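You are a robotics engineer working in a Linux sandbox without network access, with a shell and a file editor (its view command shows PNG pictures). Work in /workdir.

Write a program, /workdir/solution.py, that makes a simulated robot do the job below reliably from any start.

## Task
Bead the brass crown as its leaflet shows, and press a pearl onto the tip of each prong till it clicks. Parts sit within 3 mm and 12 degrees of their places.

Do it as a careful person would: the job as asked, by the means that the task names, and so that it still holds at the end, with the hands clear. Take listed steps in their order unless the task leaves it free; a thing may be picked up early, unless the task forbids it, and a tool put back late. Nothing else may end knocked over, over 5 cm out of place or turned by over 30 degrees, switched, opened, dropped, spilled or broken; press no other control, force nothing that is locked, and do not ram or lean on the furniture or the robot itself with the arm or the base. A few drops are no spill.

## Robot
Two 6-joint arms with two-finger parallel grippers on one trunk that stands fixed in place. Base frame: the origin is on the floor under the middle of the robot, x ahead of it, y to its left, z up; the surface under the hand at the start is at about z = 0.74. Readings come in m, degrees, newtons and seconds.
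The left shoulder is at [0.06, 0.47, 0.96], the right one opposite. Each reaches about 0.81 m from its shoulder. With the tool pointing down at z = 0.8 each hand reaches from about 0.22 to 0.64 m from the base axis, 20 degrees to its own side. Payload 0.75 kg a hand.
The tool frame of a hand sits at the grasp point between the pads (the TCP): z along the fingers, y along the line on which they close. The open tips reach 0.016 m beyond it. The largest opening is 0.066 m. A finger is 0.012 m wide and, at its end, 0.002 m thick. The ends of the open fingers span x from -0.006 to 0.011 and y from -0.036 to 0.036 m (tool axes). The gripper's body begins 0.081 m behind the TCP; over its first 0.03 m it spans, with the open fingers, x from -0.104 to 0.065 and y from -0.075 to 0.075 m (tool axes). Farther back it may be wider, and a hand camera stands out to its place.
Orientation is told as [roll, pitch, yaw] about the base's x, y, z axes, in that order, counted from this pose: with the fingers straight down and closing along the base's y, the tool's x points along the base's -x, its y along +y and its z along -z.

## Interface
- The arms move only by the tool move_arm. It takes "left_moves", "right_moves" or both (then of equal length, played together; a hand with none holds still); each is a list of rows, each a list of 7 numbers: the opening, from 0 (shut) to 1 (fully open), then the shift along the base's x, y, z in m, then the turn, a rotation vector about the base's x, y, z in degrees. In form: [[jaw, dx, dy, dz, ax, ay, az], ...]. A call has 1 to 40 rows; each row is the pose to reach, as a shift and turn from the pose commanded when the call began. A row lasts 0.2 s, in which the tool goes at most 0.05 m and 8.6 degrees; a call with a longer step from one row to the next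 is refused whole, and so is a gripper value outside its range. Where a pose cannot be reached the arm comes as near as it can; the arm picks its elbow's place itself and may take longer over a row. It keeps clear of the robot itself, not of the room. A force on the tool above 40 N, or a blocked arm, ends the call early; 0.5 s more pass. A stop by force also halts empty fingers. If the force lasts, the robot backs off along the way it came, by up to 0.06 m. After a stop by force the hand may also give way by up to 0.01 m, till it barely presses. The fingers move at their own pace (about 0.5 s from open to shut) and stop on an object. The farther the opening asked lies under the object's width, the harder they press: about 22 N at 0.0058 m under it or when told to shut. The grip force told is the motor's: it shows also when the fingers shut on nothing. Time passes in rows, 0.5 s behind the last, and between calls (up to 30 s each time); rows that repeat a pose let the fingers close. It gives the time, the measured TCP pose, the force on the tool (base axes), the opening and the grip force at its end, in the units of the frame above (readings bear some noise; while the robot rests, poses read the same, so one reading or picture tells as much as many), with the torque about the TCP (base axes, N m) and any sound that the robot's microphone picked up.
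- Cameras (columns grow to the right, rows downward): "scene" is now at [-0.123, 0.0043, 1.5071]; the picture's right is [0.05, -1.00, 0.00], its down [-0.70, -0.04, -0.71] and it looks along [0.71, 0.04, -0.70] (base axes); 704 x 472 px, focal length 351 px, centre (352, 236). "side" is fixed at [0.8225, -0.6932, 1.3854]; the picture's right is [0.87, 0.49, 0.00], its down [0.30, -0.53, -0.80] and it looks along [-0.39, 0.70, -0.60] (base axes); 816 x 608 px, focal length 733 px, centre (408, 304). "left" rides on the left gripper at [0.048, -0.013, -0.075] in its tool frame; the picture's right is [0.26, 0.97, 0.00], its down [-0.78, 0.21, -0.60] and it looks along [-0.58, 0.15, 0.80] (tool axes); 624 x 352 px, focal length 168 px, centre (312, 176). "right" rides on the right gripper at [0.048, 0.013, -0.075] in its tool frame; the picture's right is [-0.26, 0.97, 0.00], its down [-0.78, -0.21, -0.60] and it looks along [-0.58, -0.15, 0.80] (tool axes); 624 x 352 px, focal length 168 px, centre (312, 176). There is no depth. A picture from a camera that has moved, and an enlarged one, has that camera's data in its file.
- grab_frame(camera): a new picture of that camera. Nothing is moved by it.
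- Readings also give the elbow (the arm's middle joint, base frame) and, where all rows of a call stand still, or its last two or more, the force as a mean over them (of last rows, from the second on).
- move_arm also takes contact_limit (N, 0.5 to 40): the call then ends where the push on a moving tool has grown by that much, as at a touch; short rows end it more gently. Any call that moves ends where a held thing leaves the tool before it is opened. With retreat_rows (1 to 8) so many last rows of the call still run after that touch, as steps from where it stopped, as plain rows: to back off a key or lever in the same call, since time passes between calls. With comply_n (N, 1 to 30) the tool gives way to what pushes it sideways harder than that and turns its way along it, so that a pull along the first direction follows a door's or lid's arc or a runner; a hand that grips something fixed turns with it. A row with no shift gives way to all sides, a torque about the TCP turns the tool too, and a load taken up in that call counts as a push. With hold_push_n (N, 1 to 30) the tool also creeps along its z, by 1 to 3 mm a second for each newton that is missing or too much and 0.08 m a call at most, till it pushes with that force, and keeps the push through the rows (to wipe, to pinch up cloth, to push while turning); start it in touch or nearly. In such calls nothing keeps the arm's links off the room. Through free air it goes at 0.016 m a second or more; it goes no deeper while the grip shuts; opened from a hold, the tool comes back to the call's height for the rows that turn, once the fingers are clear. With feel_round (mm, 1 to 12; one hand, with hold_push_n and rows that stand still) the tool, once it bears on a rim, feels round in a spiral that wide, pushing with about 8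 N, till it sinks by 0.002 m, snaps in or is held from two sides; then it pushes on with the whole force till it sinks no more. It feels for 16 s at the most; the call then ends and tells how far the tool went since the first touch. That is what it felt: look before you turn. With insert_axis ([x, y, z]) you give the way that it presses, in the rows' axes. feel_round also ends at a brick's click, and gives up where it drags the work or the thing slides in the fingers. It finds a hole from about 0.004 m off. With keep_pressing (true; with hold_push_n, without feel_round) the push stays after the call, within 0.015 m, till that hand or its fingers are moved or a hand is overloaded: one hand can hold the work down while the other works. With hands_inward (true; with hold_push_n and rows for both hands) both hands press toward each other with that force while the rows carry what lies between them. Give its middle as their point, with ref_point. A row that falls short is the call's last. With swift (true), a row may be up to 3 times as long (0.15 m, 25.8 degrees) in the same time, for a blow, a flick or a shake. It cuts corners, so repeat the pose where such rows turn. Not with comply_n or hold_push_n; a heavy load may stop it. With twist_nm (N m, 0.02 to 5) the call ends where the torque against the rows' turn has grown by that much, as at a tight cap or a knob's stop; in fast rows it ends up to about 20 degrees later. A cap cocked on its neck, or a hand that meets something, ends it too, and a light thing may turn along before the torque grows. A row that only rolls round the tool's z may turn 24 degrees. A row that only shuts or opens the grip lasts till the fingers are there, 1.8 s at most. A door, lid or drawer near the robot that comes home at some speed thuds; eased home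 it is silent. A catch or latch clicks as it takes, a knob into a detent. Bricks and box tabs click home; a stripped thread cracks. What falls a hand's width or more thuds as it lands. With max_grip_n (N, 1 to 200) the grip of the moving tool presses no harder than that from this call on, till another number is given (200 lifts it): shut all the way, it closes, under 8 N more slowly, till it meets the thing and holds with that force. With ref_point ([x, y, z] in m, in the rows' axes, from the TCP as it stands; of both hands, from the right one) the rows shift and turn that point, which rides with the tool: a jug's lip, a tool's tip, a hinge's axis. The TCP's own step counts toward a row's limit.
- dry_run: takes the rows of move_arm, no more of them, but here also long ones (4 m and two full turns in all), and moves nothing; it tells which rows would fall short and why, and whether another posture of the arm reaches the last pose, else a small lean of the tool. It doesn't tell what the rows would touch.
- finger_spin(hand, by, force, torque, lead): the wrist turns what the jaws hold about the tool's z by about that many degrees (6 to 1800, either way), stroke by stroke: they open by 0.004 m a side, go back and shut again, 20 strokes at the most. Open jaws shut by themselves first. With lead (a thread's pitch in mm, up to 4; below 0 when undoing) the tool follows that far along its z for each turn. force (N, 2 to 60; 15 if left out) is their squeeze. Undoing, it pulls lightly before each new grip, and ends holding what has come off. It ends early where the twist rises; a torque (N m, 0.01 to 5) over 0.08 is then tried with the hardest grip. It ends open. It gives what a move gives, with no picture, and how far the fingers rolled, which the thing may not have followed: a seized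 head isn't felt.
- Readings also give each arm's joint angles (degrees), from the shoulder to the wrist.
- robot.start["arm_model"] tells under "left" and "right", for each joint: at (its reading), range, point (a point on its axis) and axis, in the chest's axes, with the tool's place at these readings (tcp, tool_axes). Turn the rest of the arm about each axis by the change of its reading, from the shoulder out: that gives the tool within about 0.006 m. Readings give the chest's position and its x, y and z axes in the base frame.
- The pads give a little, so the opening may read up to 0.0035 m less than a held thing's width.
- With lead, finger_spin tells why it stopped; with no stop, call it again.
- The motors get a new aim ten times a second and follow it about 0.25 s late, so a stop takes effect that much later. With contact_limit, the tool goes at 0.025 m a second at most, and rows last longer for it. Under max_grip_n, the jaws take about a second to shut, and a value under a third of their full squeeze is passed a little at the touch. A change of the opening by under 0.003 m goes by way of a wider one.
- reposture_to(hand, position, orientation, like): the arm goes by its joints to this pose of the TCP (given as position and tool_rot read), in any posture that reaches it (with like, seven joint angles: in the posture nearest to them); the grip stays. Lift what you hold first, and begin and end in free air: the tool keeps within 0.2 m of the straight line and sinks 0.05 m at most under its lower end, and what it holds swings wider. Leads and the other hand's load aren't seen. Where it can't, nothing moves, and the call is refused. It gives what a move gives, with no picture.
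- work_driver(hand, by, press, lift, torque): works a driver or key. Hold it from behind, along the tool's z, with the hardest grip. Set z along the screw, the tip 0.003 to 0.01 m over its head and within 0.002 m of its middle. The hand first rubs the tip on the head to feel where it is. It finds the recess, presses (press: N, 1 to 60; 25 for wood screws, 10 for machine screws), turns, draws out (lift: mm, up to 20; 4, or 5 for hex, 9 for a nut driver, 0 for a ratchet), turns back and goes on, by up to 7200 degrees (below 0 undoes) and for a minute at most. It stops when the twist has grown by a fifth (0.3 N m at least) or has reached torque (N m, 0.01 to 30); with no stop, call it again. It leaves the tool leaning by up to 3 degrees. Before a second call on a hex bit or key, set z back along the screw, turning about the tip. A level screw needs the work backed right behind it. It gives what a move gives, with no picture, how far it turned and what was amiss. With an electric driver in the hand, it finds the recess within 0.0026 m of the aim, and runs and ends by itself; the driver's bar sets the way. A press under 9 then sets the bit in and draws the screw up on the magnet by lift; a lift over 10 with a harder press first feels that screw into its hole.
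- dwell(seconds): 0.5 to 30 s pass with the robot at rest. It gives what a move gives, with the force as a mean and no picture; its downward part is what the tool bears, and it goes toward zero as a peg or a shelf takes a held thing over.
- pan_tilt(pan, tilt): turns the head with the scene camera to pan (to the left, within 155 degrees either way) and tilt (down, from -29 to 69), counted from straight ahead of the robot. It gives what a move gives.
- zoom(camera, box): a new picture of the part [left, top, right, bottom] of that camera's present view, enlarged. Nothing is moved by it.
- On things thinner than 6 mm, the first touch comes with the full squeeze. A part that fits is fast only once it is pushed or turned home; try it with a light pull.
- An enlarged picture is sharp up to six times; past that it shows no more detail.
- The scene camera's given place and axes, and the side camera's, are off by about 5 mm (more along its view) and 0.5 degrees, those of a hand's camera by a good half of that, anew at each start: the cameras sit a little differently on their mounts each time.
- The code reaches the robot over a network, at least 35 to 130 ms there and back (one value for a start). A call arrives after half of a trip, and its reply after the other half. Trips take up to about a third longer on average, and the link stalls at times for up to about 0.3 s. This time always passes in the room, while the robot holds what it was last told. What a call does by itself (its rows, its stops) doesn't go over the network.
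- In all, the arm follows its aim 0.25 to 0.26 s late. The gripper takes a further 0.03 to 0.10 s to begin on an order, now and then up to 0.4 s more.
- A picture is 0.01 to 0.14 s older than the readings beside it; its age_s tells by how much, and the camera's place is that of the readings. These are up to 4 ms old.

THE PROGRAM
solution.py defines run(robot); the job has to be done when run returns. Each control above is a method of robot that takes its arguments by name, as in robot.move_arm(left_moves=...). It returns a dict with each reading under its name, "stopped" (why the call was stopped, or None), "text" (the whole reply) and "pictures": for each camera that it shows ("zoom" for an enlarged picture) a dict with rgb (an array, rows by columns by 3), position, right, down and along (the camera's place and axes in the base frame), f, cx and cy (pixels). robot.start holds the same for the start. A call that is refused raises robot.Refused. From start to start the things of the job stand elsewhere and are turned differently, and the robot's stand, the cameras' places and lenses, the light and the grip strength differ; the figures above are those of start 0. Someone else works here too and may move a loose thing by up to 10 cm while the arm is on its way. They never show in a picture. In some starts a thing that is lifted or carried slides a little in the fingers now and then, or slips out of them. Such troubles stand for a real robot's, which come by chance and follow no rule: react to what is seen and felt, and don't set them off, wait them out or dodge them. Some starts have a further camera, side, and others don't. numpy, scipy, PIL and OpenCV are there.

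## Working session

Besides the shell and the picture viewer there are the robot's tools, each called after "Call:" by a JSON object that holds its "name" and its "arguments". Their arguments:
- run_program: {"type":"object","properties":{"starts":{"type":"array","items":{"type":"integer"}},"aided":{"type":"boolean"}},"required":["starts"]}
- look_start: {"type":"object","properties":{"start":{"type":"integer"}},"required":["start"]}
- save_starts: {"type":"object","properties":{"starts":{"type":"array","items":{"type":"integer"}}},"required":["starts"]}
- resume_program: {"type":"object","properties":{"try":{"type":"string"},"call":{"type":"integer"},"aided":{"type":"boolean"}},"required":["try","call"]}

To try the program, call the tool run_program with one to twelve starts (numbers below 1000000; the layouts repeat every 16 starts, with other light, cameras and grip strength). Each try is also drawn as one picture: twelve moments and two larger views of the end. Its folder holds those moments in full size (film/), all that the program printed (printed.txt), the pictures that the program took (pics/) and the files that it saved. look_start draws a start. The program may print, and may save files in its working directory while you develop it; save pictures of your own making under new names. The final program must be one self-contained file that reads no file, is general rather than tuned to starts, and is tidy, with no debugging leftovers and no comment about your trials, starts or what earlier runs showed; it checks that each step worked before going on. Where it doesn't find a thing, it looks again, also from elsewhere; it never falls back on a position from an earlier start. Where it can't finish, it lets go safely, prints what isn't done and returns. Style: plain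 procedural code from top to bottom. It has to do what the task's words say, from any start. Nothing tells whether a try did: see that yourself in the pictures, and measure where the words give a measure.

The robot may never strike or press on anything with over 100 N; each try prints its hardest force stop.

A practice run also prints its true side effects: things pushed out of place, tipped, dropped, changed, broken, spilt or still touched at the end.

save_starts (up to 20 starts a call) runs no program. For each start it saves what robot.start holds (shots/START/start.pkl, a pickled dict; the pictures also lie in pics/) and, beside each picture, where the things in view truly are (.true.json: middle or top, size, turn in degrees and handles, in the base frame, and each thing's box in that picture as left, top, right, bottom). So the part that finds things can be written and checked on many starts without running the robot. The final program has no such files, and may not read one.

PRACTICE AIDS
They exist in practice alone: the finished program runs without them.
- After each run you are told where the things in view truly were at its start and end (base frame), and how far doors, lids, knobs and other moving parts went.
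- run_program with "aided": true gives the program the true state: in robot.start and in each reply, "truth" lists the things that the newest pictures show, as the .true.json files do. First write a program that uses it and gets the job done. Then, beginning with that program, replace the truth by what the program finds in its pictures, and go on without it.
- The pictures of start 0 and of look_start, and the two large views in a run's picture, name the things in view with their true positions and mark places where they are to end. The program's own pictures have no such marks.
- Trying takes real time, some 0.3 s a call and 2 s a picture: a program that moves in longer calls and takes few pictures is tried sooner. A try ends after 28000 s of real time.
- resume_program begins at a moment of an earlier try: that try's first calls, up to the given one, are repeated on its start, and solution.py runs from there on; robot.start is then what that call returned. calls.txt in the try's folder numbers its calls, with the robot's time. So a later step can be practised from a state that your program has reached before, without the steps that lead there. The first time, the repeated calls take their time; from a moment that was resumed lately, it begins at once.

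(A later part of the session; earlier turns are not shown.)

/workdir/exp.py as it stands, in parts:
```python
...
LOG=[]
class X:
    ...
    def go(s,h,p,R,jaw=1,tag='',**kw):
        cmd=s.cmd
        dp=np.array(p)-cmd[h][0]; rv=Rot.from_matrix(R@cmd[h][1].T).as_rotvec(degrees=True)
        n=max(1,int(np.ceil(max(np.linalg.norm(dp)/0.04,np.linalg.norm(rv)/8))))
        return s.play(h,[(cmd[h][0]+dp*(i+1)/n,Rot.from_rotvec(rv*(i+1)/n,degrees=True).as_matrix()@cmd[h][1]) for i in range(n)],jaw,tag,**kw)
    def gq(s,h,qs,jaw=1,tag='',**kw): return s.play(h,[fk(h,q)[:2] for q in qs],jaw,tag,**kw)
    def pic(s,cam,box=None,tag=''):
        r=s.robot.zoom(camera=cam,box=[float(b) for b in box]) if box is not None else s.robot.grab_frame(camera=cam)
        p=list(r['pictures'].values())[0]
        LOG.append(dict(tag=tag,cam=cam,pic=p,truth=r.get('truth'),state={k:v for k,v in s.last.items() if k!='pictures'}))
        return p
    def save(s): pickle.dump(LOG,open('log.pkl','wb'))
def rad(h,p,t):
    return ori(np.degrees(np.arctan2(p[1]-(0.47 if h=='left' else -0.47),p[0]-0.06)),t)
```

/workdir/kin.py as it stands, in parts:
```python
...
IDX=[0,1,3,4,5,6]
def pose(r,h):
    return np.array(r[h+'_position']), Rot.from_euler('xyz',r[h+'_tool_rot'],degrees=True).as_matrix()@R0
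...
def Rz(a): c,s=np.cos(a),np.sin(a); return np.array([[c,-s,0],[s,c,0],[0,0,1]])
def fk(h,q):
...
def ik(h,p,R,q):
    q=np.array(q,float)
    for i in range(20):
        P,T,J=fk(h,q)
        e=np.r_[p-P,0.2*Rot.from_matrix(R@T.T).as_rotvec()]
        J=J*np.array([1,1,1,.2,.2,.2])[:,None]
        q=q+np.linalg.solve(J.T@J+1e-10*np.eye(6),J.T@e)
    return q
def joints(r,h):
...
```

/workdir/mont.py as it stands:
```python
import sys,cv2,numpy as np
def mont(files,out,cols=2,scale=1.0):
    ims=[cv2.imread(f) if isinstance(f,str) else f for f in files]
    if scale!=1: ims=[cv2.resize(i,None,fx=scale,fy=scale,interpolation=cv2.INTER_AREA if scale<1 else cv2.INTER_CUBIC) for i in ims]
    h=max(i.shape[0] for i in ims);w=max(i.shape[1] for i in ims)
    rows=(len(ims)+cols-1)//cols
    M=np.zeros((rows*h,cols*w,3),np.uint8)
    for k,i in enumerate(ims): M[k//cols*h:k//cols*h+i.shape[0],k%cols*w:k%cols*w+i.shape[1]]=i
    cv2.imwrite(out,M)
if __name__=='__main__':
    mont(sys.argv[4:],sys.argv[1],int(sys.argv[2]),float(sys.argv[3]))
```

```bash
cd /workdir; python3 - <<'EOF'
import pickle,cv2
from mont import mont
ims=[]
for st in (0,1,6,13):
    L=pickle.load(open(f'runs/005_start{st}/log.pkl','rb'))
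    ims+=[e['pic']['rgb'][...,::-1] for e in L if e.get('tag')=='tile' and 'pic' in e]
mont(ims,'pics/a.png',3,0.75)
ims=[]
for st in (1,6,13):
    L=pickle.load(open(f'runs/005_start{st}/log.pkl','rb'))
    P=[e['pic']['rgb'][...,::-1] for e in L if e.get('tag')=='crown' and 'pic' in e]
    ims+=[P[0],P[2],P[6]]
mont(ims,'pics/b.png',3,0.85)
EOF
```

```text
(no output)
```

View /workdir/pics/a.png

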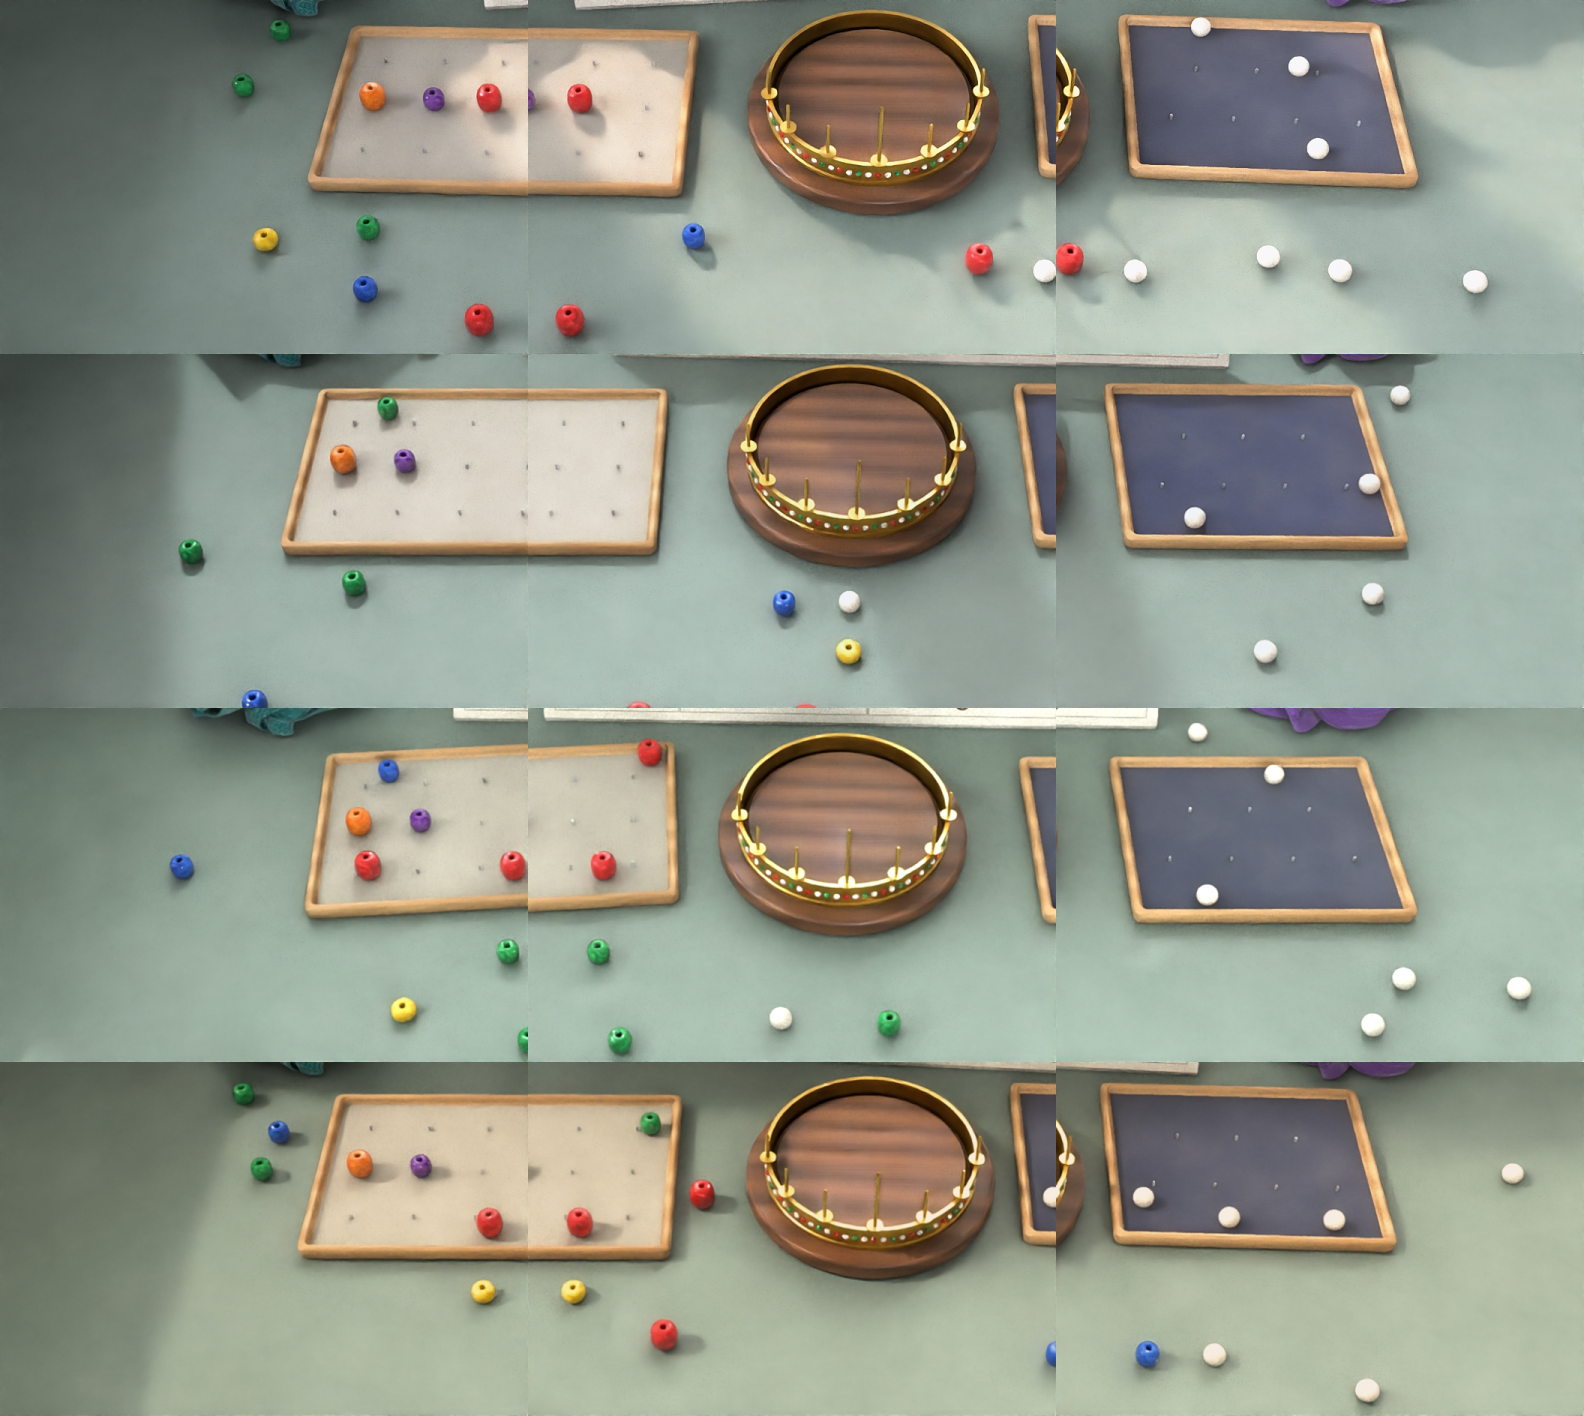

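View /workdir/pics/b.png

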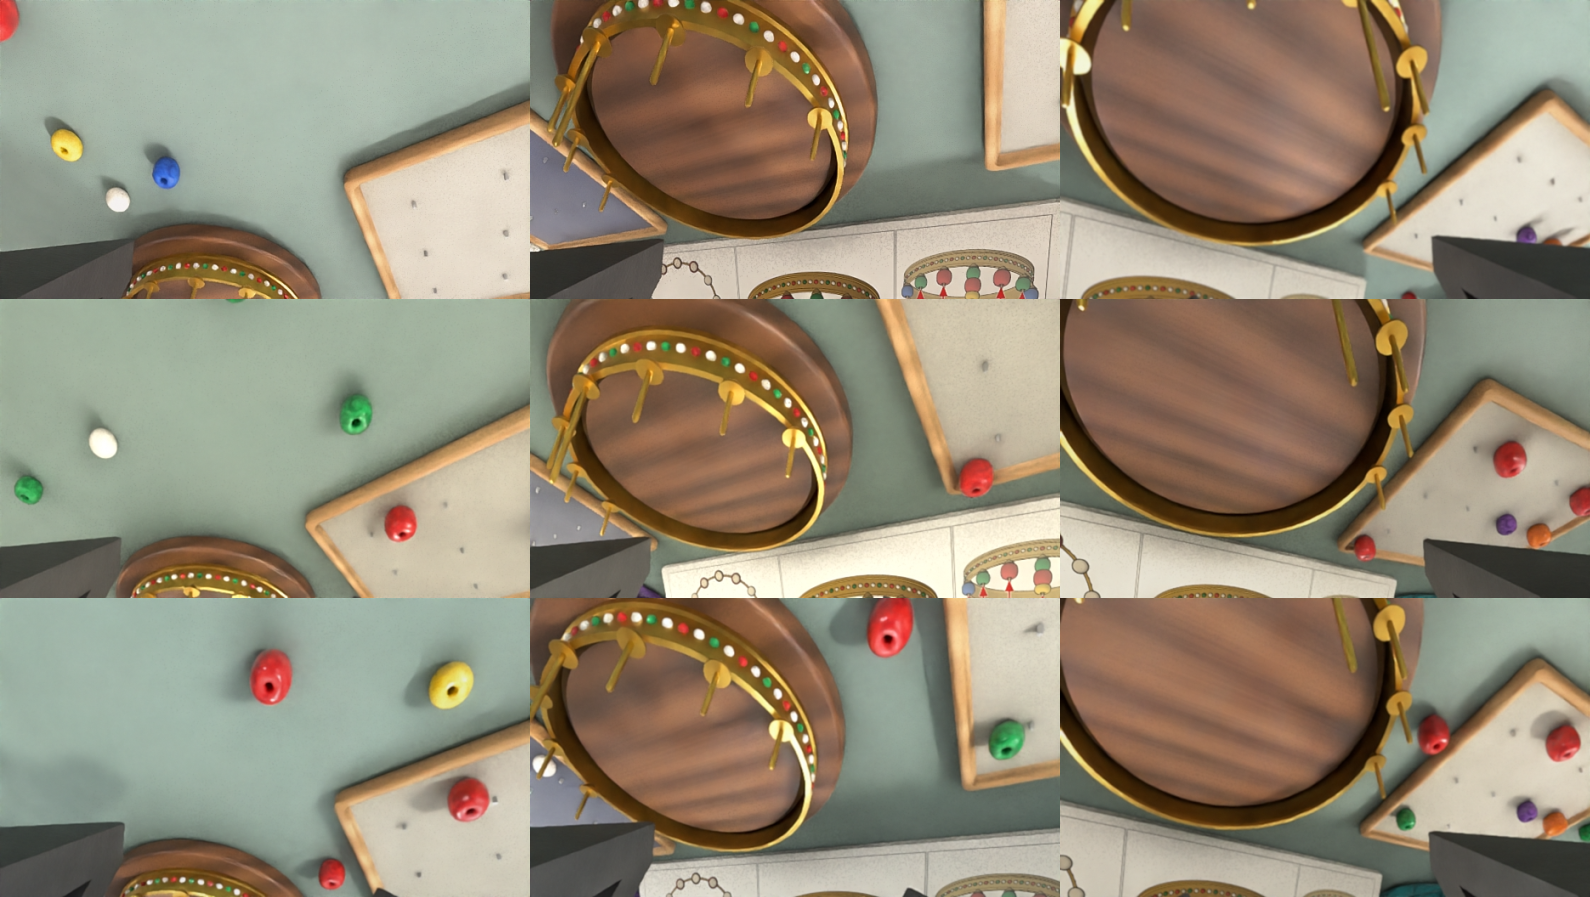

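```bash
cd /workdir; cat > an3.py <<'EOF'
from kin import *
import pickle,cv2,sys
from scipy.optimize import least_squares
np.set_printoptions(suppress=True,precision=2,linewidth=200)
def camR(p):
    R=np.array([p['right'],p['down'],p['along']]).T; u,s,v=np.linalg.svd(R); return u@v
def masks(rgb):
    hsv=cv2.cvtColor(rgb,cv2.COLOR_RGB2HSV).astype(int);H,S,V=hsv[...,0]*2,hsv[...,1],hsv[...,2]
    return {'red':((H<12)|(H>340))&(S>120)&(V>50),'green':(H>115)&(H<165)&(S>105)&(V>35),'blue':(H>205)&(H<235)&(S>125)&(V>50),'yellow':(H>42)&(H<64)&(S>100)&(V>110),'pearl':(S<45)&(V>0.9*np.maximum(200,0))&((H<75)|(S<12))}
def blobs(p):
    out=[]
    for k,m in masks(p['rgb']).items():
        cs,_=cv2.findContours(m.astype(np.uint8),cv2.RETR_EXTERNAL,cv2.CHAIN_APPROX_NONE)
        for c in cs:
            hl=cv2.convexHull(c);a=cv2.contourArea(hl)
            if a<12 or cv2.contourArea(c)<0.8*a: continue
            if c[:,0,0].min()<1 or c[:,0,1].min()<1 or c[:,0,0].max()>m.shape[1]-2 or c[:,0,1].max()>m.shape[0]-2: continue
            d=np.c_[(c[:,0,0]+.5-p['cx'])/p['f'],(c[:,0,1]+.5-p['cy'])/p['f'],np.ones(len(c))];d/=np.linalg.norm(d,axis=1)[:,None]
            n=np.linalg.lstsq(d,np.ones(len(d)),rcond=None)[0]; ax=n/np.linalg.norm(n); ang=np.arccos(np.clip(d@ax,-1,1))
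            if ang.std()>0.16*ang.mean(): continue
            out.append((k,ax,ang.mean()+.5/p['f']))
    return out
def match(e):
    p=e['pic'];B=blobs(p);R=camR(p);pairs=[]
    for t in e['truth']:
        c=(np.array(t['centre'])-p['position'])@R;D=np.linalg.norm(c)
        for k,ax,a in B:
            if k==t['name'].split()[0] and np.arccos(ax@c/D)<0.2 and 0.75<a*D/(t['size'][1]/2)<1.3: pairs.append((np.array(t['centre']),ax))
    return pairs
def pnp(p,pairs):
    X=np.array([a for a,b in pairs]);U=np.array([b for a,b in pairs])
    def res(x):
        R=Rot.from_rotvec(x[3:]).as_matrix()@camR(p);c=(X-p['position']-x[:3])@R
        return np.r_[(c/np.linalg.norm(c,axis=1)[:,None]-U).ravel(),x[:3]*0.02]
    x=np.zeros(6)
    for fs in (0.05,0.015,0.004): s=least_squares(res,x,loss='cauchy',f_scale=fs);x=s.x
    r=np.linalg.norm(s.fun[:-3].reshape(-1,3),axis=1)
    return x,r
if __name__=='__main__':
  D={}
  for st in (0,1,6,13):
    L=pickle.load(open(f'runs/005_start{st}/log.pkl','rb'))
    for e in L:
        if 'pic' in e and e['tag']=='full':
            p=e['pic'];pairs=match(e)
            if len(pairs)<4: continue
            x,r=pnp(p,pairs);h=e['cam']
            if (r<0.008).sum()<4: continue
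            Rt=pose(e['state'],h)[1]
            q=joints(e['state'],h);Ra=Rz(np.radians(q[0])*(-1 if h=='left' else 1))
            D.setdefault((st,h),[]).append((q,[pp for pp,rr in zip(pairs,r) if rr<0.008]))
            if st in(0,6):print(st,h,(r<0.008).sum(),'dp(u,v,w)',x[:3]@Ra*1000,'dr',np.degrees(x[3:])@Ra,np.round(q))
  pickle.dump(D,open('pnp.pkl','wb'))
EOF
python3 an3.py
```

```text
0 left 12 dp(u,v,w) [-2.69 -2.27  1.4 ] dr [ 0.76 -0.92 -1.67] [ 35. -22. 152.   3.  12.  -4.]
0 left 6 dp(u,v,w) [-5.17 -0.58 -0.29] dr [ 1.12 -1.11 -1.39] [ 17.   6. 134.  20.   3. -20.]
0 left 12 dp(u,v,w) [-4.12 -3.5  -0.62] dr [ 1.05 -1.39 -1.49] [ 38.  11. 128.   6.   5.  -6.]
0 left 10 dp(u,v,w) [-6.07 -5.61 -1.7 ] dr [ 0.09 -1.98 -2.19] [52. 16. 92.  1. 58. -1.]
0 left 4 dp(u,v,w) [-3.8  -5.02 -0.44] dr [ 0.66 -1.39 -1.93] [46. 23. 96.  1. 37. -1.]
0 right 8 dp(u,v,w) [ 0.61 -1.2  -6.89] dr [ 1.06  1.01 -1.48] [ 35. -22. 153.   2.  11.  -2.]
0 right 10 dp(u,v,w) [ 1.68 -0.52 -4.1 ] dr [ 1.37  1.48 -1.6 ] [ 38.  11. 128.   4.   5.  -4.]
0 right 7 dp(u,v,w) [-0.25 -1.66 -4.26] dr [ 1.33  1.39 -1.63] [ 57.  11. 127.   3.   5.  -3.]
0 right 5 dp(u,v,w) [-0.47 -1.16 -5.82] dr [ 0.68  1.22 -1.75] [61. 32. 87.  1. 24. -1.]
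0 right 9 dp(u,v,w) [ 0.94 -2.01 -2.71] dr [-0.05  1.58 -2.39] [52. 16. 93.  1. 58. -0.]
0 right 7 dp(u,v,w) [ 0.47 -1.83 -3.67] dr [ 0.54  1.33 -2.12] [46. 23. 97.  1. 36. -1.]
0 right 6 dp(u,v,w) [ 1.86  0.55 -4.99] dr [ 1.25  1.2  -1.52] [ 39.  23. 101.  -0.  12.  -0.]
0 right 6 dp(u,v,w) [ 2.53  1.41 -4.79] dr [ 0.75  1.24 -2.01] [42. 34. 80.  1. 29. -1.]
0 right 5 dp(u,v,w) [ 1.92 -1.57 -4.73] dr [ 1.01  1.43 -1.85] [48. 34. 82.  1. 28. -1.]
6 left 9 dp(u,v,w) [-4.45  2.22  4.12] dr [ 0.77 -0.61 -1.28] [ 35. -21. 152.   2.  11.  -3.]
6 left 5 dp(u,v,w) [-6.09  1.54  3.05] dr [ 1.48 -0.66 -1.03] [ 17.   6. 134.  23.   3. -24.]
6 left 5 dp(u,v,w) [-6.47 -0.08  0.65] dr [ 1.1  -1.31 -1.27] [ 19.  21. 109.   1.  12.  -1.]
6 left 11 dp(u,v,w) [-5.88  0.23  2.63] dr [ 0.95 -0.95 -1.15] [ 38.  11. 128.  12.   4. -13.]
6 left 8 dp(u,v,w) [-5.33  0.26  2.68] dr [ 0.73 -1.2  -1.23] [ 57.  11. 128.   9.   5.  -9.]
6 left 4 dp(u,v,w) [-5.22 -0.85  1.31] dr [ 1.   -1.49 -1.09] [60. 31. 88.  1. 24. -1.]
6 left 8 dp(u,v,w) [-1.9   2.33  5.  ] dr [ 0.57 -0.68 -0.9 ] [52. 16. 92.  1. 58. -1.]
6 left 5 dp(u,v,w) [-5.81  0.43  1.83] dr [ 0.89 -1.42 -1.16] [46. 22. 97.  1. 36. -1.]
6 left 7 dp(u,v,w) [-7.22 -0.36 -0.4 ] dr [ 1.15 -1.6  -1.17] [ 38.  23. 102.   3.  11.  -4.]
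6 left 5 dp(u,v,w) [-3.44  1.56  3.01] dr [ 0.73 -0.69 -1.17] [42. 33. 81.  0. 29. -1.]
6 left 5 dp(u,v,w) [-4.49 -2.16  2.97] dr [ 0.98 -0.89 -0.9 ] [48. 33. 83.  0. 27. -1.]
6 right 4 dp(u,v,w) [-3.86 -0.37  0.75] dr [-1.19  1.08  1.4 ] [ 35. -22. 152.   0.  12.  -1.]
6 right 5 dp(u,v,w) [-4.52  2.08 -0.51] dr [-0.86  0.78  1.8 ] [ 17.   6. 135.  18.   3. -18.]
6 right 6 dp(u,v,w) [-3.88  1.9   0.26] dr [-0.98  1.19  1.52] [ 38.  11. 127.   3.   5.  -3.]
6 right 5 dp(u,v,w) [-4.22 -0.12 -1.82] dr [-0.74  0.87  1.75] [ 57.  11. 128.   2.   5.  -3.]
6 right 6 dp(u,v,w) [-4.26  3.1  -1.66] dr [-1.78  1.21  0.91] [61. 31. 89.  1. 23. -1.]
6 right 8 dp(u,v,w) [-3.07  0.92  0.43] dr [-2.39  0.92  0.32] [52. 16. 92.  0. 58. -1.]
6 right 8 dp(u,v,w) [-3.23  2.05  0.07] dr [-1.9   1.09  0.71] [45. 23. 96.  1. 37. -1.]
6 right 5 dp(u,v,w) [-3.34  2.65 -0.9 ] dr [-1.23  1.14  1.2 ] [ 39.  23. 100.   0.  13.  -0.]
6 right 6 dp(u,v,w) [-4.71  3.95 -2.21] dr [-1.87  0.64  0.63] [42. 35. 78.  0. 30. -1.]
```

```bash
cd /workdir; cat > body.py <<'EOF'
def run(robot):
    x=X(robot); t0=time.time(); rng=np.random.default_rng(1)
    for h,sg in (('left',1),('right',-1)):
        p=[0.33,0.42*sg,1.0]; x.go(h,p,rad(h,p,38))
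    for h,sg in (('left',1),('right',-1)):
        p=[0.3,0.2*sg,0.95]; x.go(h,p,rad(h,p,0)); x.pic(h,[232,100,392,190],tag='fingers')
        x.go(h,p,rad(h,p,0),jaw=0.4); x.go(h,p,rad(h,p,0),jaw=0.4); x.pic(h,[262,115,366,173.6],tag='fingers')
        for a,b,z,t,da in ((.36,.3,.83,35,0),(.45,.35,.83,35,20),(.58,.3,.83,35,0),(.4,.15,.83,35,-25),(.36,.0,.83,35,0),(.5,.0,.92,38,0),(.55,.03,.92,42,0)):
            p=np.array([a,b*sg,z]); R=Rz(np.radians(da))@rad(h,p,t); r=x.go(h,p+[0,0,.03],R);r=x.go(h,p,R)
            q0=ik(h,p,R,np.array(r[h+'_joint angles'])[IDX]); q=q0.copy()
            B=np.array([0.6,1.5,1.2,1.2,1.2,1.2]); sgn=rng.choice([-1,1],6)
            for k in range(6):
                sgn=-sgn; q1=q0+sgn*B*rng.uniform(.8,1.2,6)
                x.gq(h,[q+(q1-q)*a for a in (.5,.85,1)],tag='band'); LOG[-1]['sgn']=sgn; q=q1
        if h=='left':
            robot.pan_tilt(pan=0,tilt=45)
            d=np.array([.707,0,-.707]); p=np.array([-0.123,0,1.507])+0.62*d+[0,-.04,0]
            z=np.array([0,-1.,0])
            for nm,y in (('side',d),('flat',np.array([-.707,0,-.707]))):
                R=np.array([np.cross(y,z),y,z]).T
                if R[2,0]>0: R=R*[-1,-1,1]
                x.go(h,p+[0,.1,0],R,jaw=0.4);x.go(h,p,R,jaw=0.4)
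                P=x.pic('scene',[222,166,422,300],tag='shape')
        p=[0.33,0.42*sg,1.0]; x.go(h,p,rad(h,p,38))
    x.save(); print(time.time()-t0, t0)
EOF
cat kin.py exp.py body.py > solution.py
```

```text
(no output)
```

Call:
{"name": "run_program", "arguments": {"starts": [0,2,3,5]}}

```text
start 0: the program ran to its end; ended at 164 s after 133 calls; force stops 0; side effects: none; picture: runs/006_start0/film.png
truly, at the start (base frame, m): blue crown bead middle [0.414, 0.231, 0.747], turned -51.0 degrees; green crown bead middle [0.465, 0.237, 0.747], turned 153.0 degrees; red crown bead middle [0.388, 0.153, 0.749], turned 123.0 degrees; green crown bead middle [0.602, 0.353, 0.747], turned 108.0 degrees; red crown bead middle [0.435, -0.115, 0.749], turned -16.0 degrees; yellow crown bead middle [0.458, 0.307, 0.745], turned -120.0 degrees; red crown bead middle [0.579, 0.165, 0.756], turned 46.0 degrees; green crown bead middle [0.661, 0.337, 0.747], turned 171.0 degrees; blue crown bead middle [0.457, 0.076, 0.747], turned 129.0 degrees; pearl middle [0.61, -0.303, 0.753], turned -147.0 degrees; pearl middle [0.528, -0.3, 0.753], turned 169.0 degrees; pearl middle [0.426, -0.294, 0.747], turned 79.0 degrees; pearl middle [0.654, -0.236, 0.753], turned -150.0 degrees; pearl middle [0.438, -0.249, 0.747], turned -5.0 degrees; pearl middle [0.427, -0.159, 0.747], turned 171.0 degrees; pearl middle [0.416, -0.381, 0.747], turned 136.0 degrees
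truly, at the end (base frame, m): blue crown bead middle [0.414, 0.231, 0.747], turned -51.0 degrees; green crown bead middle [0.465, 0.237, 0.747], turned 153.0 degrees; red crown bead middle [0.388, 0.153, 0.749], turned 123.0 degrees; green crown bead middle [0.602, 0.353, 0.747], turned 108.0 degrees; red crown bead middle [0.435, -0.115, 0.749], turned -16.0 degrees; yellow crown bead middle [0.458, 0.307, 0.745], turned -120.0 degrees; red crown bead middle [0.583, 0.165, 0.756], turned 47.0 degrees; green crown bead middle [0.661, 0.337, 0.747], turned 171.0 degrees; blue crown bead middle [0.457, 0.076, 0.747], turned 129.0 degrees; pearl middle [0.61, -0.303, 0.753], turned -147.0 degrees; pearl middle [0.528, -0.3, 0.753], turned 169.0 degrees; pearl middle [0.426, -0.294, 0.747], turned 79.0 degrees; pearl middle [0.654, -0.236, 0.753], turned -150.0 degrees; pearl middle [0.438, -0.249, 0.747], turned -5.0 degrees; pearl middle [0.427, -0.159, 0.747], turned 171.0 degrees; pearl middle [0.416, -0.381, 0.747], turned 136.0 degrees
227.47095131874084 1797880706.6528578

start 2: the program ran to its end; ended at 164 s after 133 calls; force stops 0; side effects: none; picture: runs/006_start2/film.png
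truly, at the start (base frame, m): blue crown bead middle [0.539, 0.266, 0.753], turned -148.0 degrees; green crown bead middle [0.519, 0.163, 0.747], turned -169.0 degrees; red crown bead middle [0.594, 0.435, 0.749], turned 157.0 degrees; green crown bead middle [0.623, 0.223, 0.754], turned -151.0 degrees; red crown bead middle [0.696, 0.369, 0.749], turned 105.0 degrees; yellow crown bead middle [0.538, 0.328, 0.751], turned -159.0 degrees; red crown bead middle [0.643, 0.429, 0.749], turned 33.0 degrees; green crown bead middle [0.438, 0.118, 0.747], turned 63.0 degrees; blue crown bead middle [0.386, 0.256, 0.747], turned -18.0 degrees; pearl middle [0.423, -0.166, 0.747], turned 80.0 degrees; pearl middle [0.514, -0.069, 0.747], turned -124.0 degrees; pearl middle [0.401, 0.01, 0.747], turned -123.0 degrees; pearl middle [0.365, -0.106, 0.747], turned -79.0 degrees; pearl middle [0.403, -0.28, 0.747], turned -26.0 degrees; pearl middle [0.545, -0.141, 0.753], turned -112.0 degrees; pearl middle [0.543, -0.23, 0.753], turned 58.0 degrees
truly, at the end (base frame, m): blue crown bead middle [0.538, 0.267, 0.753], turned -148.0 degrees; green crown bead middle [0.519, 0.163, 0.747], turned -169.0 degrees; red crown bead middle [0.594, 0.435, 0.749], turned 157.0 degrees; green crown bead middle [0.622, 0.223, 0.753], turned -152.0 degrees; red crown bead middle [0.696, 0.369, 0.749], turned 105.0 degrees; yellow crown bead middle [0.538, 0.329, 0.751], turned -160.0 degrees; red crown bead middle [0.643, 0.429, 0.749], turned 33.0 degrees; green crown bead middle [0.438, 0.118, 0.747], turned 63.0 degrees; blue crown bead middle [0.386, 0.256, 0.747], turned -18.0 degrees; pearl middle [0.423, -0.166, 0.747], turned 80.0 degrees; pearl middle [0.514, -0.069, 0.747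], turned -124.0 degrees; pearl middle [0.401, 0.01, 0.747], turned -123.0 degrees; pearl middle [0.365, -0.106, 0.747], turned -79.0 degrees; pearl middle [0.403, -0.28, 0.747], turned -26.0 degrees; pearl middle [0.545, -0.141, 0.753], turned -112.0 degrees; pearl middle [0.543, -0.23, 0.753], turned 58.0 degrees
228.48506617546082 1797880701.8061922

start 3: the program ran to its end; ended at 162 s after 133 calls; force stops 0; side effects: none; picture: runs/006_start3/film.png
truly, at the start (base frame, m): blue crown bead middle [0.647, 0.241, 0.753], turned -137.0 degrees; green crown bead middle [0.445, 0.145, 0.747], turned -137.0 degrees; red crown bead middle [0.567, 0.411, 0.749], turned -164.0 degrees; green crown bead middle [0.432, 0.316, 0.747], turned 108.0 degrees; red crown bead middle [0.471, 0.437, 0.749], turned 74.0 degrees; yellow crown bead middle [0.646, 0.456, 0.745], turned 101.0 degrees; red crown bead middle [0.345, 0.327, 0.749], turned 165.0 degrees; green crown bead middle [0.461, 0.377, 0.747], turned -175.0 degrees; blue crown bead middle [0.43, 0.2, 0.747], turned 0.0 degrees; pearl middle [0.669, -0.227, 0.747], turned 143.0 degrees; pearl middle [0.394, 0.027, 0.747], turned -150.0 degrees; pearl middle [0.611, -0.353, 0.747], turned 118.0 degrees; pearl middle [0.504, -0.111, 0.753], turned 88.0 degrees; pearl middle [0.41, -0.228, 0.747], turned -169.0 degrees; pearl middle [0.414, -0.316, 0.747], turned 5.0 degrees; pearl middle [0.626, -0.146, 0.753], turned 2.0 degrees
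truly, at the end (base frame, m): blue crown bead middle [0.647, 0.241, 0.753], turned -137.0 degrees; green crown bead middle [0.445, 0.145, 0.747], turned -137.0 degrees; red crown bead middle [0.567, 0.411, 0.749], turned -164.0 degrees; green crown bead middle [0.432, 0.316, 0.747], turned 108.0 degrees; red crown bead middle [0.471, 0.437, 0.749], turned 74.0 degrees; yellow crown bead middle [0.646, 0.456, 0.745], turned 101.0 degrees; red crown bead middle [0.345, 0.327, 0.749], turned 165.0 degrees; green crown bead middle [0.461, 0.377, 0.747], turned -175.0 degrees; blue crown bead middle [0.43, 0.2, 0.747], turned 0.0 degrees; pearl middle [0.669, -0.227, 0.747], turned 143.0 degrees; pearl middle [0.394, 0.027, 0.747], turned -150.0 degrees; pearl middle [0.611, -0.353, 0.747], turned 118.0 degrees; pearl middle [0.504, -0.111, 0.753], turned 88.0 degrees; pearl middle [0.41, -0.228, 0.747], turned -169.0 degrees; pearl middle [0.414, -0.316, 0.747], turned 5.0 degrees; pearl middle [0.626, -0.146, 0.753], turned 2.0 degrees
224.00019812583923 1797880701.821006

start 5: the program ran to its end; ended at 171 s after 133 calls; force stops 0; side effects: none; picture: runs/006_start5/film.png
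truly, at the start (base frame, m): blue crown bead middle [0.432, 0.099, 0.747], turned 105.0 degrees; green crown bead middle [0.449, -0.008, 0.747], turned 128.0 degrees; red crown bead middle [0.339, 0.136, 0.749], turned -117.0 degrees; green crown bead middle [0.547, 0.389, 0.747], turned 155.0 degrees; red crown bead middle [0.526, 0.256, 0.756], turned 54.0 degrees; yellow crown bead middle [0.446, -0.067, 0.745], turned -53.0 degrees; red crown bead middle [0.599, 0.338, 0.749], turned 74.0 degrees; green crown bead middle [0.439, 0.146, 0.747], turned -96.0 degrees; blue crown bead middle [0.477, 0.357, 0.747], turned -35.0 degrees; pearl middle [0.451, -0.427, 0.747], turned -97.0 degrees; pearl middle [0.525, -0.439, 0.747], turned 62.0 degrees; pearl middle [0.565, -0.431, 0.747], turned 44.0 degrees; pearl middle [0.408, -0.133, 0.747], turned 129.0 degrees; pearl middle [0.349, -0.256, 0.747], turned 147.0 degrees; pearl middle [0.44, -0.186, 0.747], turned -72.0 degrees; pearl middle [0.659, -0.171, 0.747], turned -122.0 degrees
truly, at the end (base frame, m): blue crown bead middle [0.432, 0.099, 0.747], turned 105.0 degrees; green crown bead middle [0.449, -0.008, 0.747], turned 128.0 degrees; red crown bead middle [0.339, 0.136, 0.749], turned -117.0 degrees; green crown bead middle [0.547, 0.389, 0.747], turned 155.0 degrees; red crown bead middle [0.524, 0.256, 0.756], turned 63.0 degrees; yellow crown bead middle [0.446, -0.067, 0.745], turned -53.0 degrees; red crown bead middle [0.599, 0.338, 0.749], turned 74.0 degrees; green crown bead middle [0.439, 0.146, 0.747], turned -96.0 degrees; blue crown bead middle [0.477, 0.357, 0.747], turned -35.0 degrees; pearl middle [0.451, -0.427, 0.747], turned -97.0 degrees; pearl middle [0.525, -0.439, 0.747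], turned 62.0 degrees; pearl middle [0.565, -0.431, 0.747], turned 44.0 degrees; pearl middle [0.408, -0.133, 0.747], turned 129.0 degrees; pearl middle [0.349, -0.256, 0.747], turned 147.0 degrees; pearl middle [0.44, -0.186, 0.747], turned -72.0 degrees; pearl middle [0.659, -0.171, 0.747], turned -122.0 degrees
233.05205726623535 1797880703.2834864
```

```bash
cd /workdir; cat > an4.py <<'EOF'
from kin import *
import pickle,cv2,sys
from mont import mont
np.set_printoptions(suppress=True,precision=2,linewidth=200)
ALL=[]
for st in (0,2,3,5):
    L=pickle.load(open(f'runs/006_start{st}/log.pkl','rb'))
    for h in ('left','right'):
        B=[e for e in L if e['tag']=='band' and e['h']==h]
        Es=[];Ts=[];out=[]
        for k in range(0,len(B),6):
            E=[];S=[]
            for e in B[k+1:k+6]:
                q=joints(e['r'],h);c=ik(h,e['p'],e['R'],q);E.append(q-c);S.append(e['sgn'])
                J=fk(h,q)[2]*180/np.pi;Es.append(q-c);Ts.append(J.T@np.r_[e['r'][h+'_force'],e['r'][h+'_torque']])
            E=np.array(E);S=np.array(S)
            up=(E*(S>0)).sum(0)/(S>0).sum(0);dn=(E*(S<0)).sum(0)/(S<0).sum(0)
            sd=np.sqrt(((E-np.where(S>0,up,dn))**2).sum(0)/3)
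            out.append(((up+dn)/2,(dn-up)/2,sd));ALL.append((st,h,q,(up+dn)/2,(dn-up)/2))
            if st==0 and h=='left': print(np.round(q),'b',(up+dn)/2,'w',(dn-up)/2,'sd',sd)
        o=np.array(out);print(st,h,'b',o[:,0].mean(0),'w',o[:,1].mean(0),'sd',o[:,2].mean(0))
        Es=np.array(Es).reshape(-1,5,6);Ts=np.array(Ts).reshape(-1,5,6);Es=Es-Es.mean(1,keepdims=True);Ts=Ts-Ts.mean(1,keepdims=True)
        print('    K Nm/deg',(Es*Ts).sum((0,1))/(Es**2).sum((0,1)), 'corr',(Es*Ts).sum((0,1))/np.sqrt((Es**2).sum((0,1))*(Ts**2).sum((0,1))))
pickle.dump(ALL,open('band.pkl','wb'))
L=pickle.load(open(f'runs/006_start0/log.pkl','rb'))
mont([e['pic']['rgb'][...,::-1] for e in L if 'pic' in e],'pics/a.png',2,1)
EOF
python3 an4.py
```

```text
[ 29.   4. 147.  -1.  -4.   0.] b [-0.09 -1.02 -0.17 -6.    1.99  5.63] w [ 0.11  0.68  0.26 -0.81  0.21 -1.04] sd [0.18 0.04 0.05 2.73 0.04 2.55]
[ 24.  13. 130. 108. -15. -83.] b [-0.02 -0.45  0.03  4.3  -0.11 -4.6 ] w [ 0.24  0.77  0.3   0.22  0.32 -0.16] sd [0.14 0.1  0.07 0.51 0.28 0.6 ]
[  20.   33.   98.  175.  -17. -169.] b [ 1.54  2.04 -1.03 -5.05 -1.85  7.96] w [-0.01  0.84  0.37  0.99  0.23 -0.94] sd [0.02 0.06 0.08 0.39 0.11 0.49]
[  20.   38.   96.  173.  -13. -166.] b [ -15.37   16.07  -18.83 -155.32  -14.73  186.69] w [  0.5    1.55  -0.15 -87.72 -22.09 -86.86] sd [0.11 0.06 0.16 0.4  0.11 0.43]
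[  41.   44.   86.  140.  -28. -112.] b [ -16.41   12.99  -14.04 -621.57  -23.51  650.87] w [   0.3     0.21   -1.59 -137.28   -9.92  138.03] sd [  0.05   0.12   0.31 220.16  13.69 220.12]
[  34.   65.   26.  158.  -59. -134.] b [  695.27  -101.    -163.73 -1716.62    71.51  3190.08] w [ -707.74   130.05   122.27  1696.38    96.6  -3143.19] sd [1156.12  210.3   199.63 2181.35  158.39 4545.99]
[  32.   70.   19.  159.  -60. -133.] b [-1299.28   -25.9    118.52  1027.25   106.28 -1032.12] w [-1289.82    48.99   148.26  -331.05   125.02   362.49] sd [3648.69  109.51  366.6  1951.61  326.64 2036.38]
0 left b [ -90.62  -13.9   -11.32 -210.43   19.94  429.21] w [-285.2    26.15   38.53  162.96   27.19 -390.24] sd [686.47  45.74  80.99 622.45  71.32 972.37]
    K Nm/deg [ 0.  0. -0.  0. -0. -0.] corr [ 0.08  0.2  -0.17  0.16 -0.22 -0.08]
0 right b [ 11.94   1.01   5.   -18.39  -3.09  30.72] w [  0.18   0.49   0.69 -11.68   2.68  13.5 ] sd [0.07 0.07 0.08 0.83 0.13 0.87]
    K Nm/deg [ 0.93  3.54  1.94  0.   -0.04 -0.  ] corr [ 0.52  0.87  0.79  0.11 -0.38 -0.36]
2 left b [  -60.84   311.02 -1003.19  -228.79   134.71   -66.12] w [ -53.19 -298.63 -987.89   77.45  150.95  284.24] sd [ 150.99  845.67 2791.79  441.08  426.5   587.06]
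    K Nm/deg [ 0. -0. -0.  0. -0. -0.] corr [ 0.08 -0.04 -0.09  0.1  -0.17 -0.01]
2 right b [ 12.29   0.98   5.17 -18.41  -3.06  30.98] w [  0.22   0.49   0.67  12.06  -1.78 -10.16] sd [0.06 0.06 0.1  0.44 0.12 0.41]
    K Nm/deg [ 0.9   3.72  1.76  0.    0.04 -0.  ] corr [ 0.51  0.88  0.82  0.05  0.39 -0.29]
3 left b [-240.56 -603.25 1493.67 -632.32  129.92   20.39] w [   47.21   615.48 -1258.12   562.34   147.09    99.82] sd [ 491.91 1154.98 2615.93  957.59 1228.24 1208.94]
    K Nm/deg [0. 0. 0. 0. 0. 0.] corr [0.43 0.04 0.14 0.39 0.   0.02]
3 right b [ 12.25   0.83   4.95 -31.28  -5.64  43.8 ] w [0.23 0.46 0.68 1.11 0.33 0.75] sd [ 0.1   0.12  0.2  42.57  0.24 42.57]
    K Nm/deg [ 0.74  3.71  1.69  0.    0.42 -0.  ] corr [ 0.5   0.85  0.77  0.    0.48 -0.02]
5 left b [ -7.8   26.6  -46.99  52.51 -39.96 -28.36] w [  0.21 -16.97 -35.56 -40.86 -16.38   7.66] sd [  0.1   24.77  49.38 175.74  34.92 153.69]
    K Nm/deg [-0.69 -0.   -0.   -0.    0.01 -0.  ] corr [-0.22 -0.03 -0.22 -0.34  0.34 -0.02]
5 right b [ 12.01   0.96   4.98 -18.32  -3.08  30.64] w [  0.19   0.56   0.69  12.09  -1.78 -10.38] sd [0.12 0.14 0.19 0.85 0.2  0.8 ]
    K Nm/deg [ 0.34  3.38  1.8  -0.    0.04 -0.  ] corr [ 0.24  0.85  0.78 -0.03  0.42 -0.16]
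```

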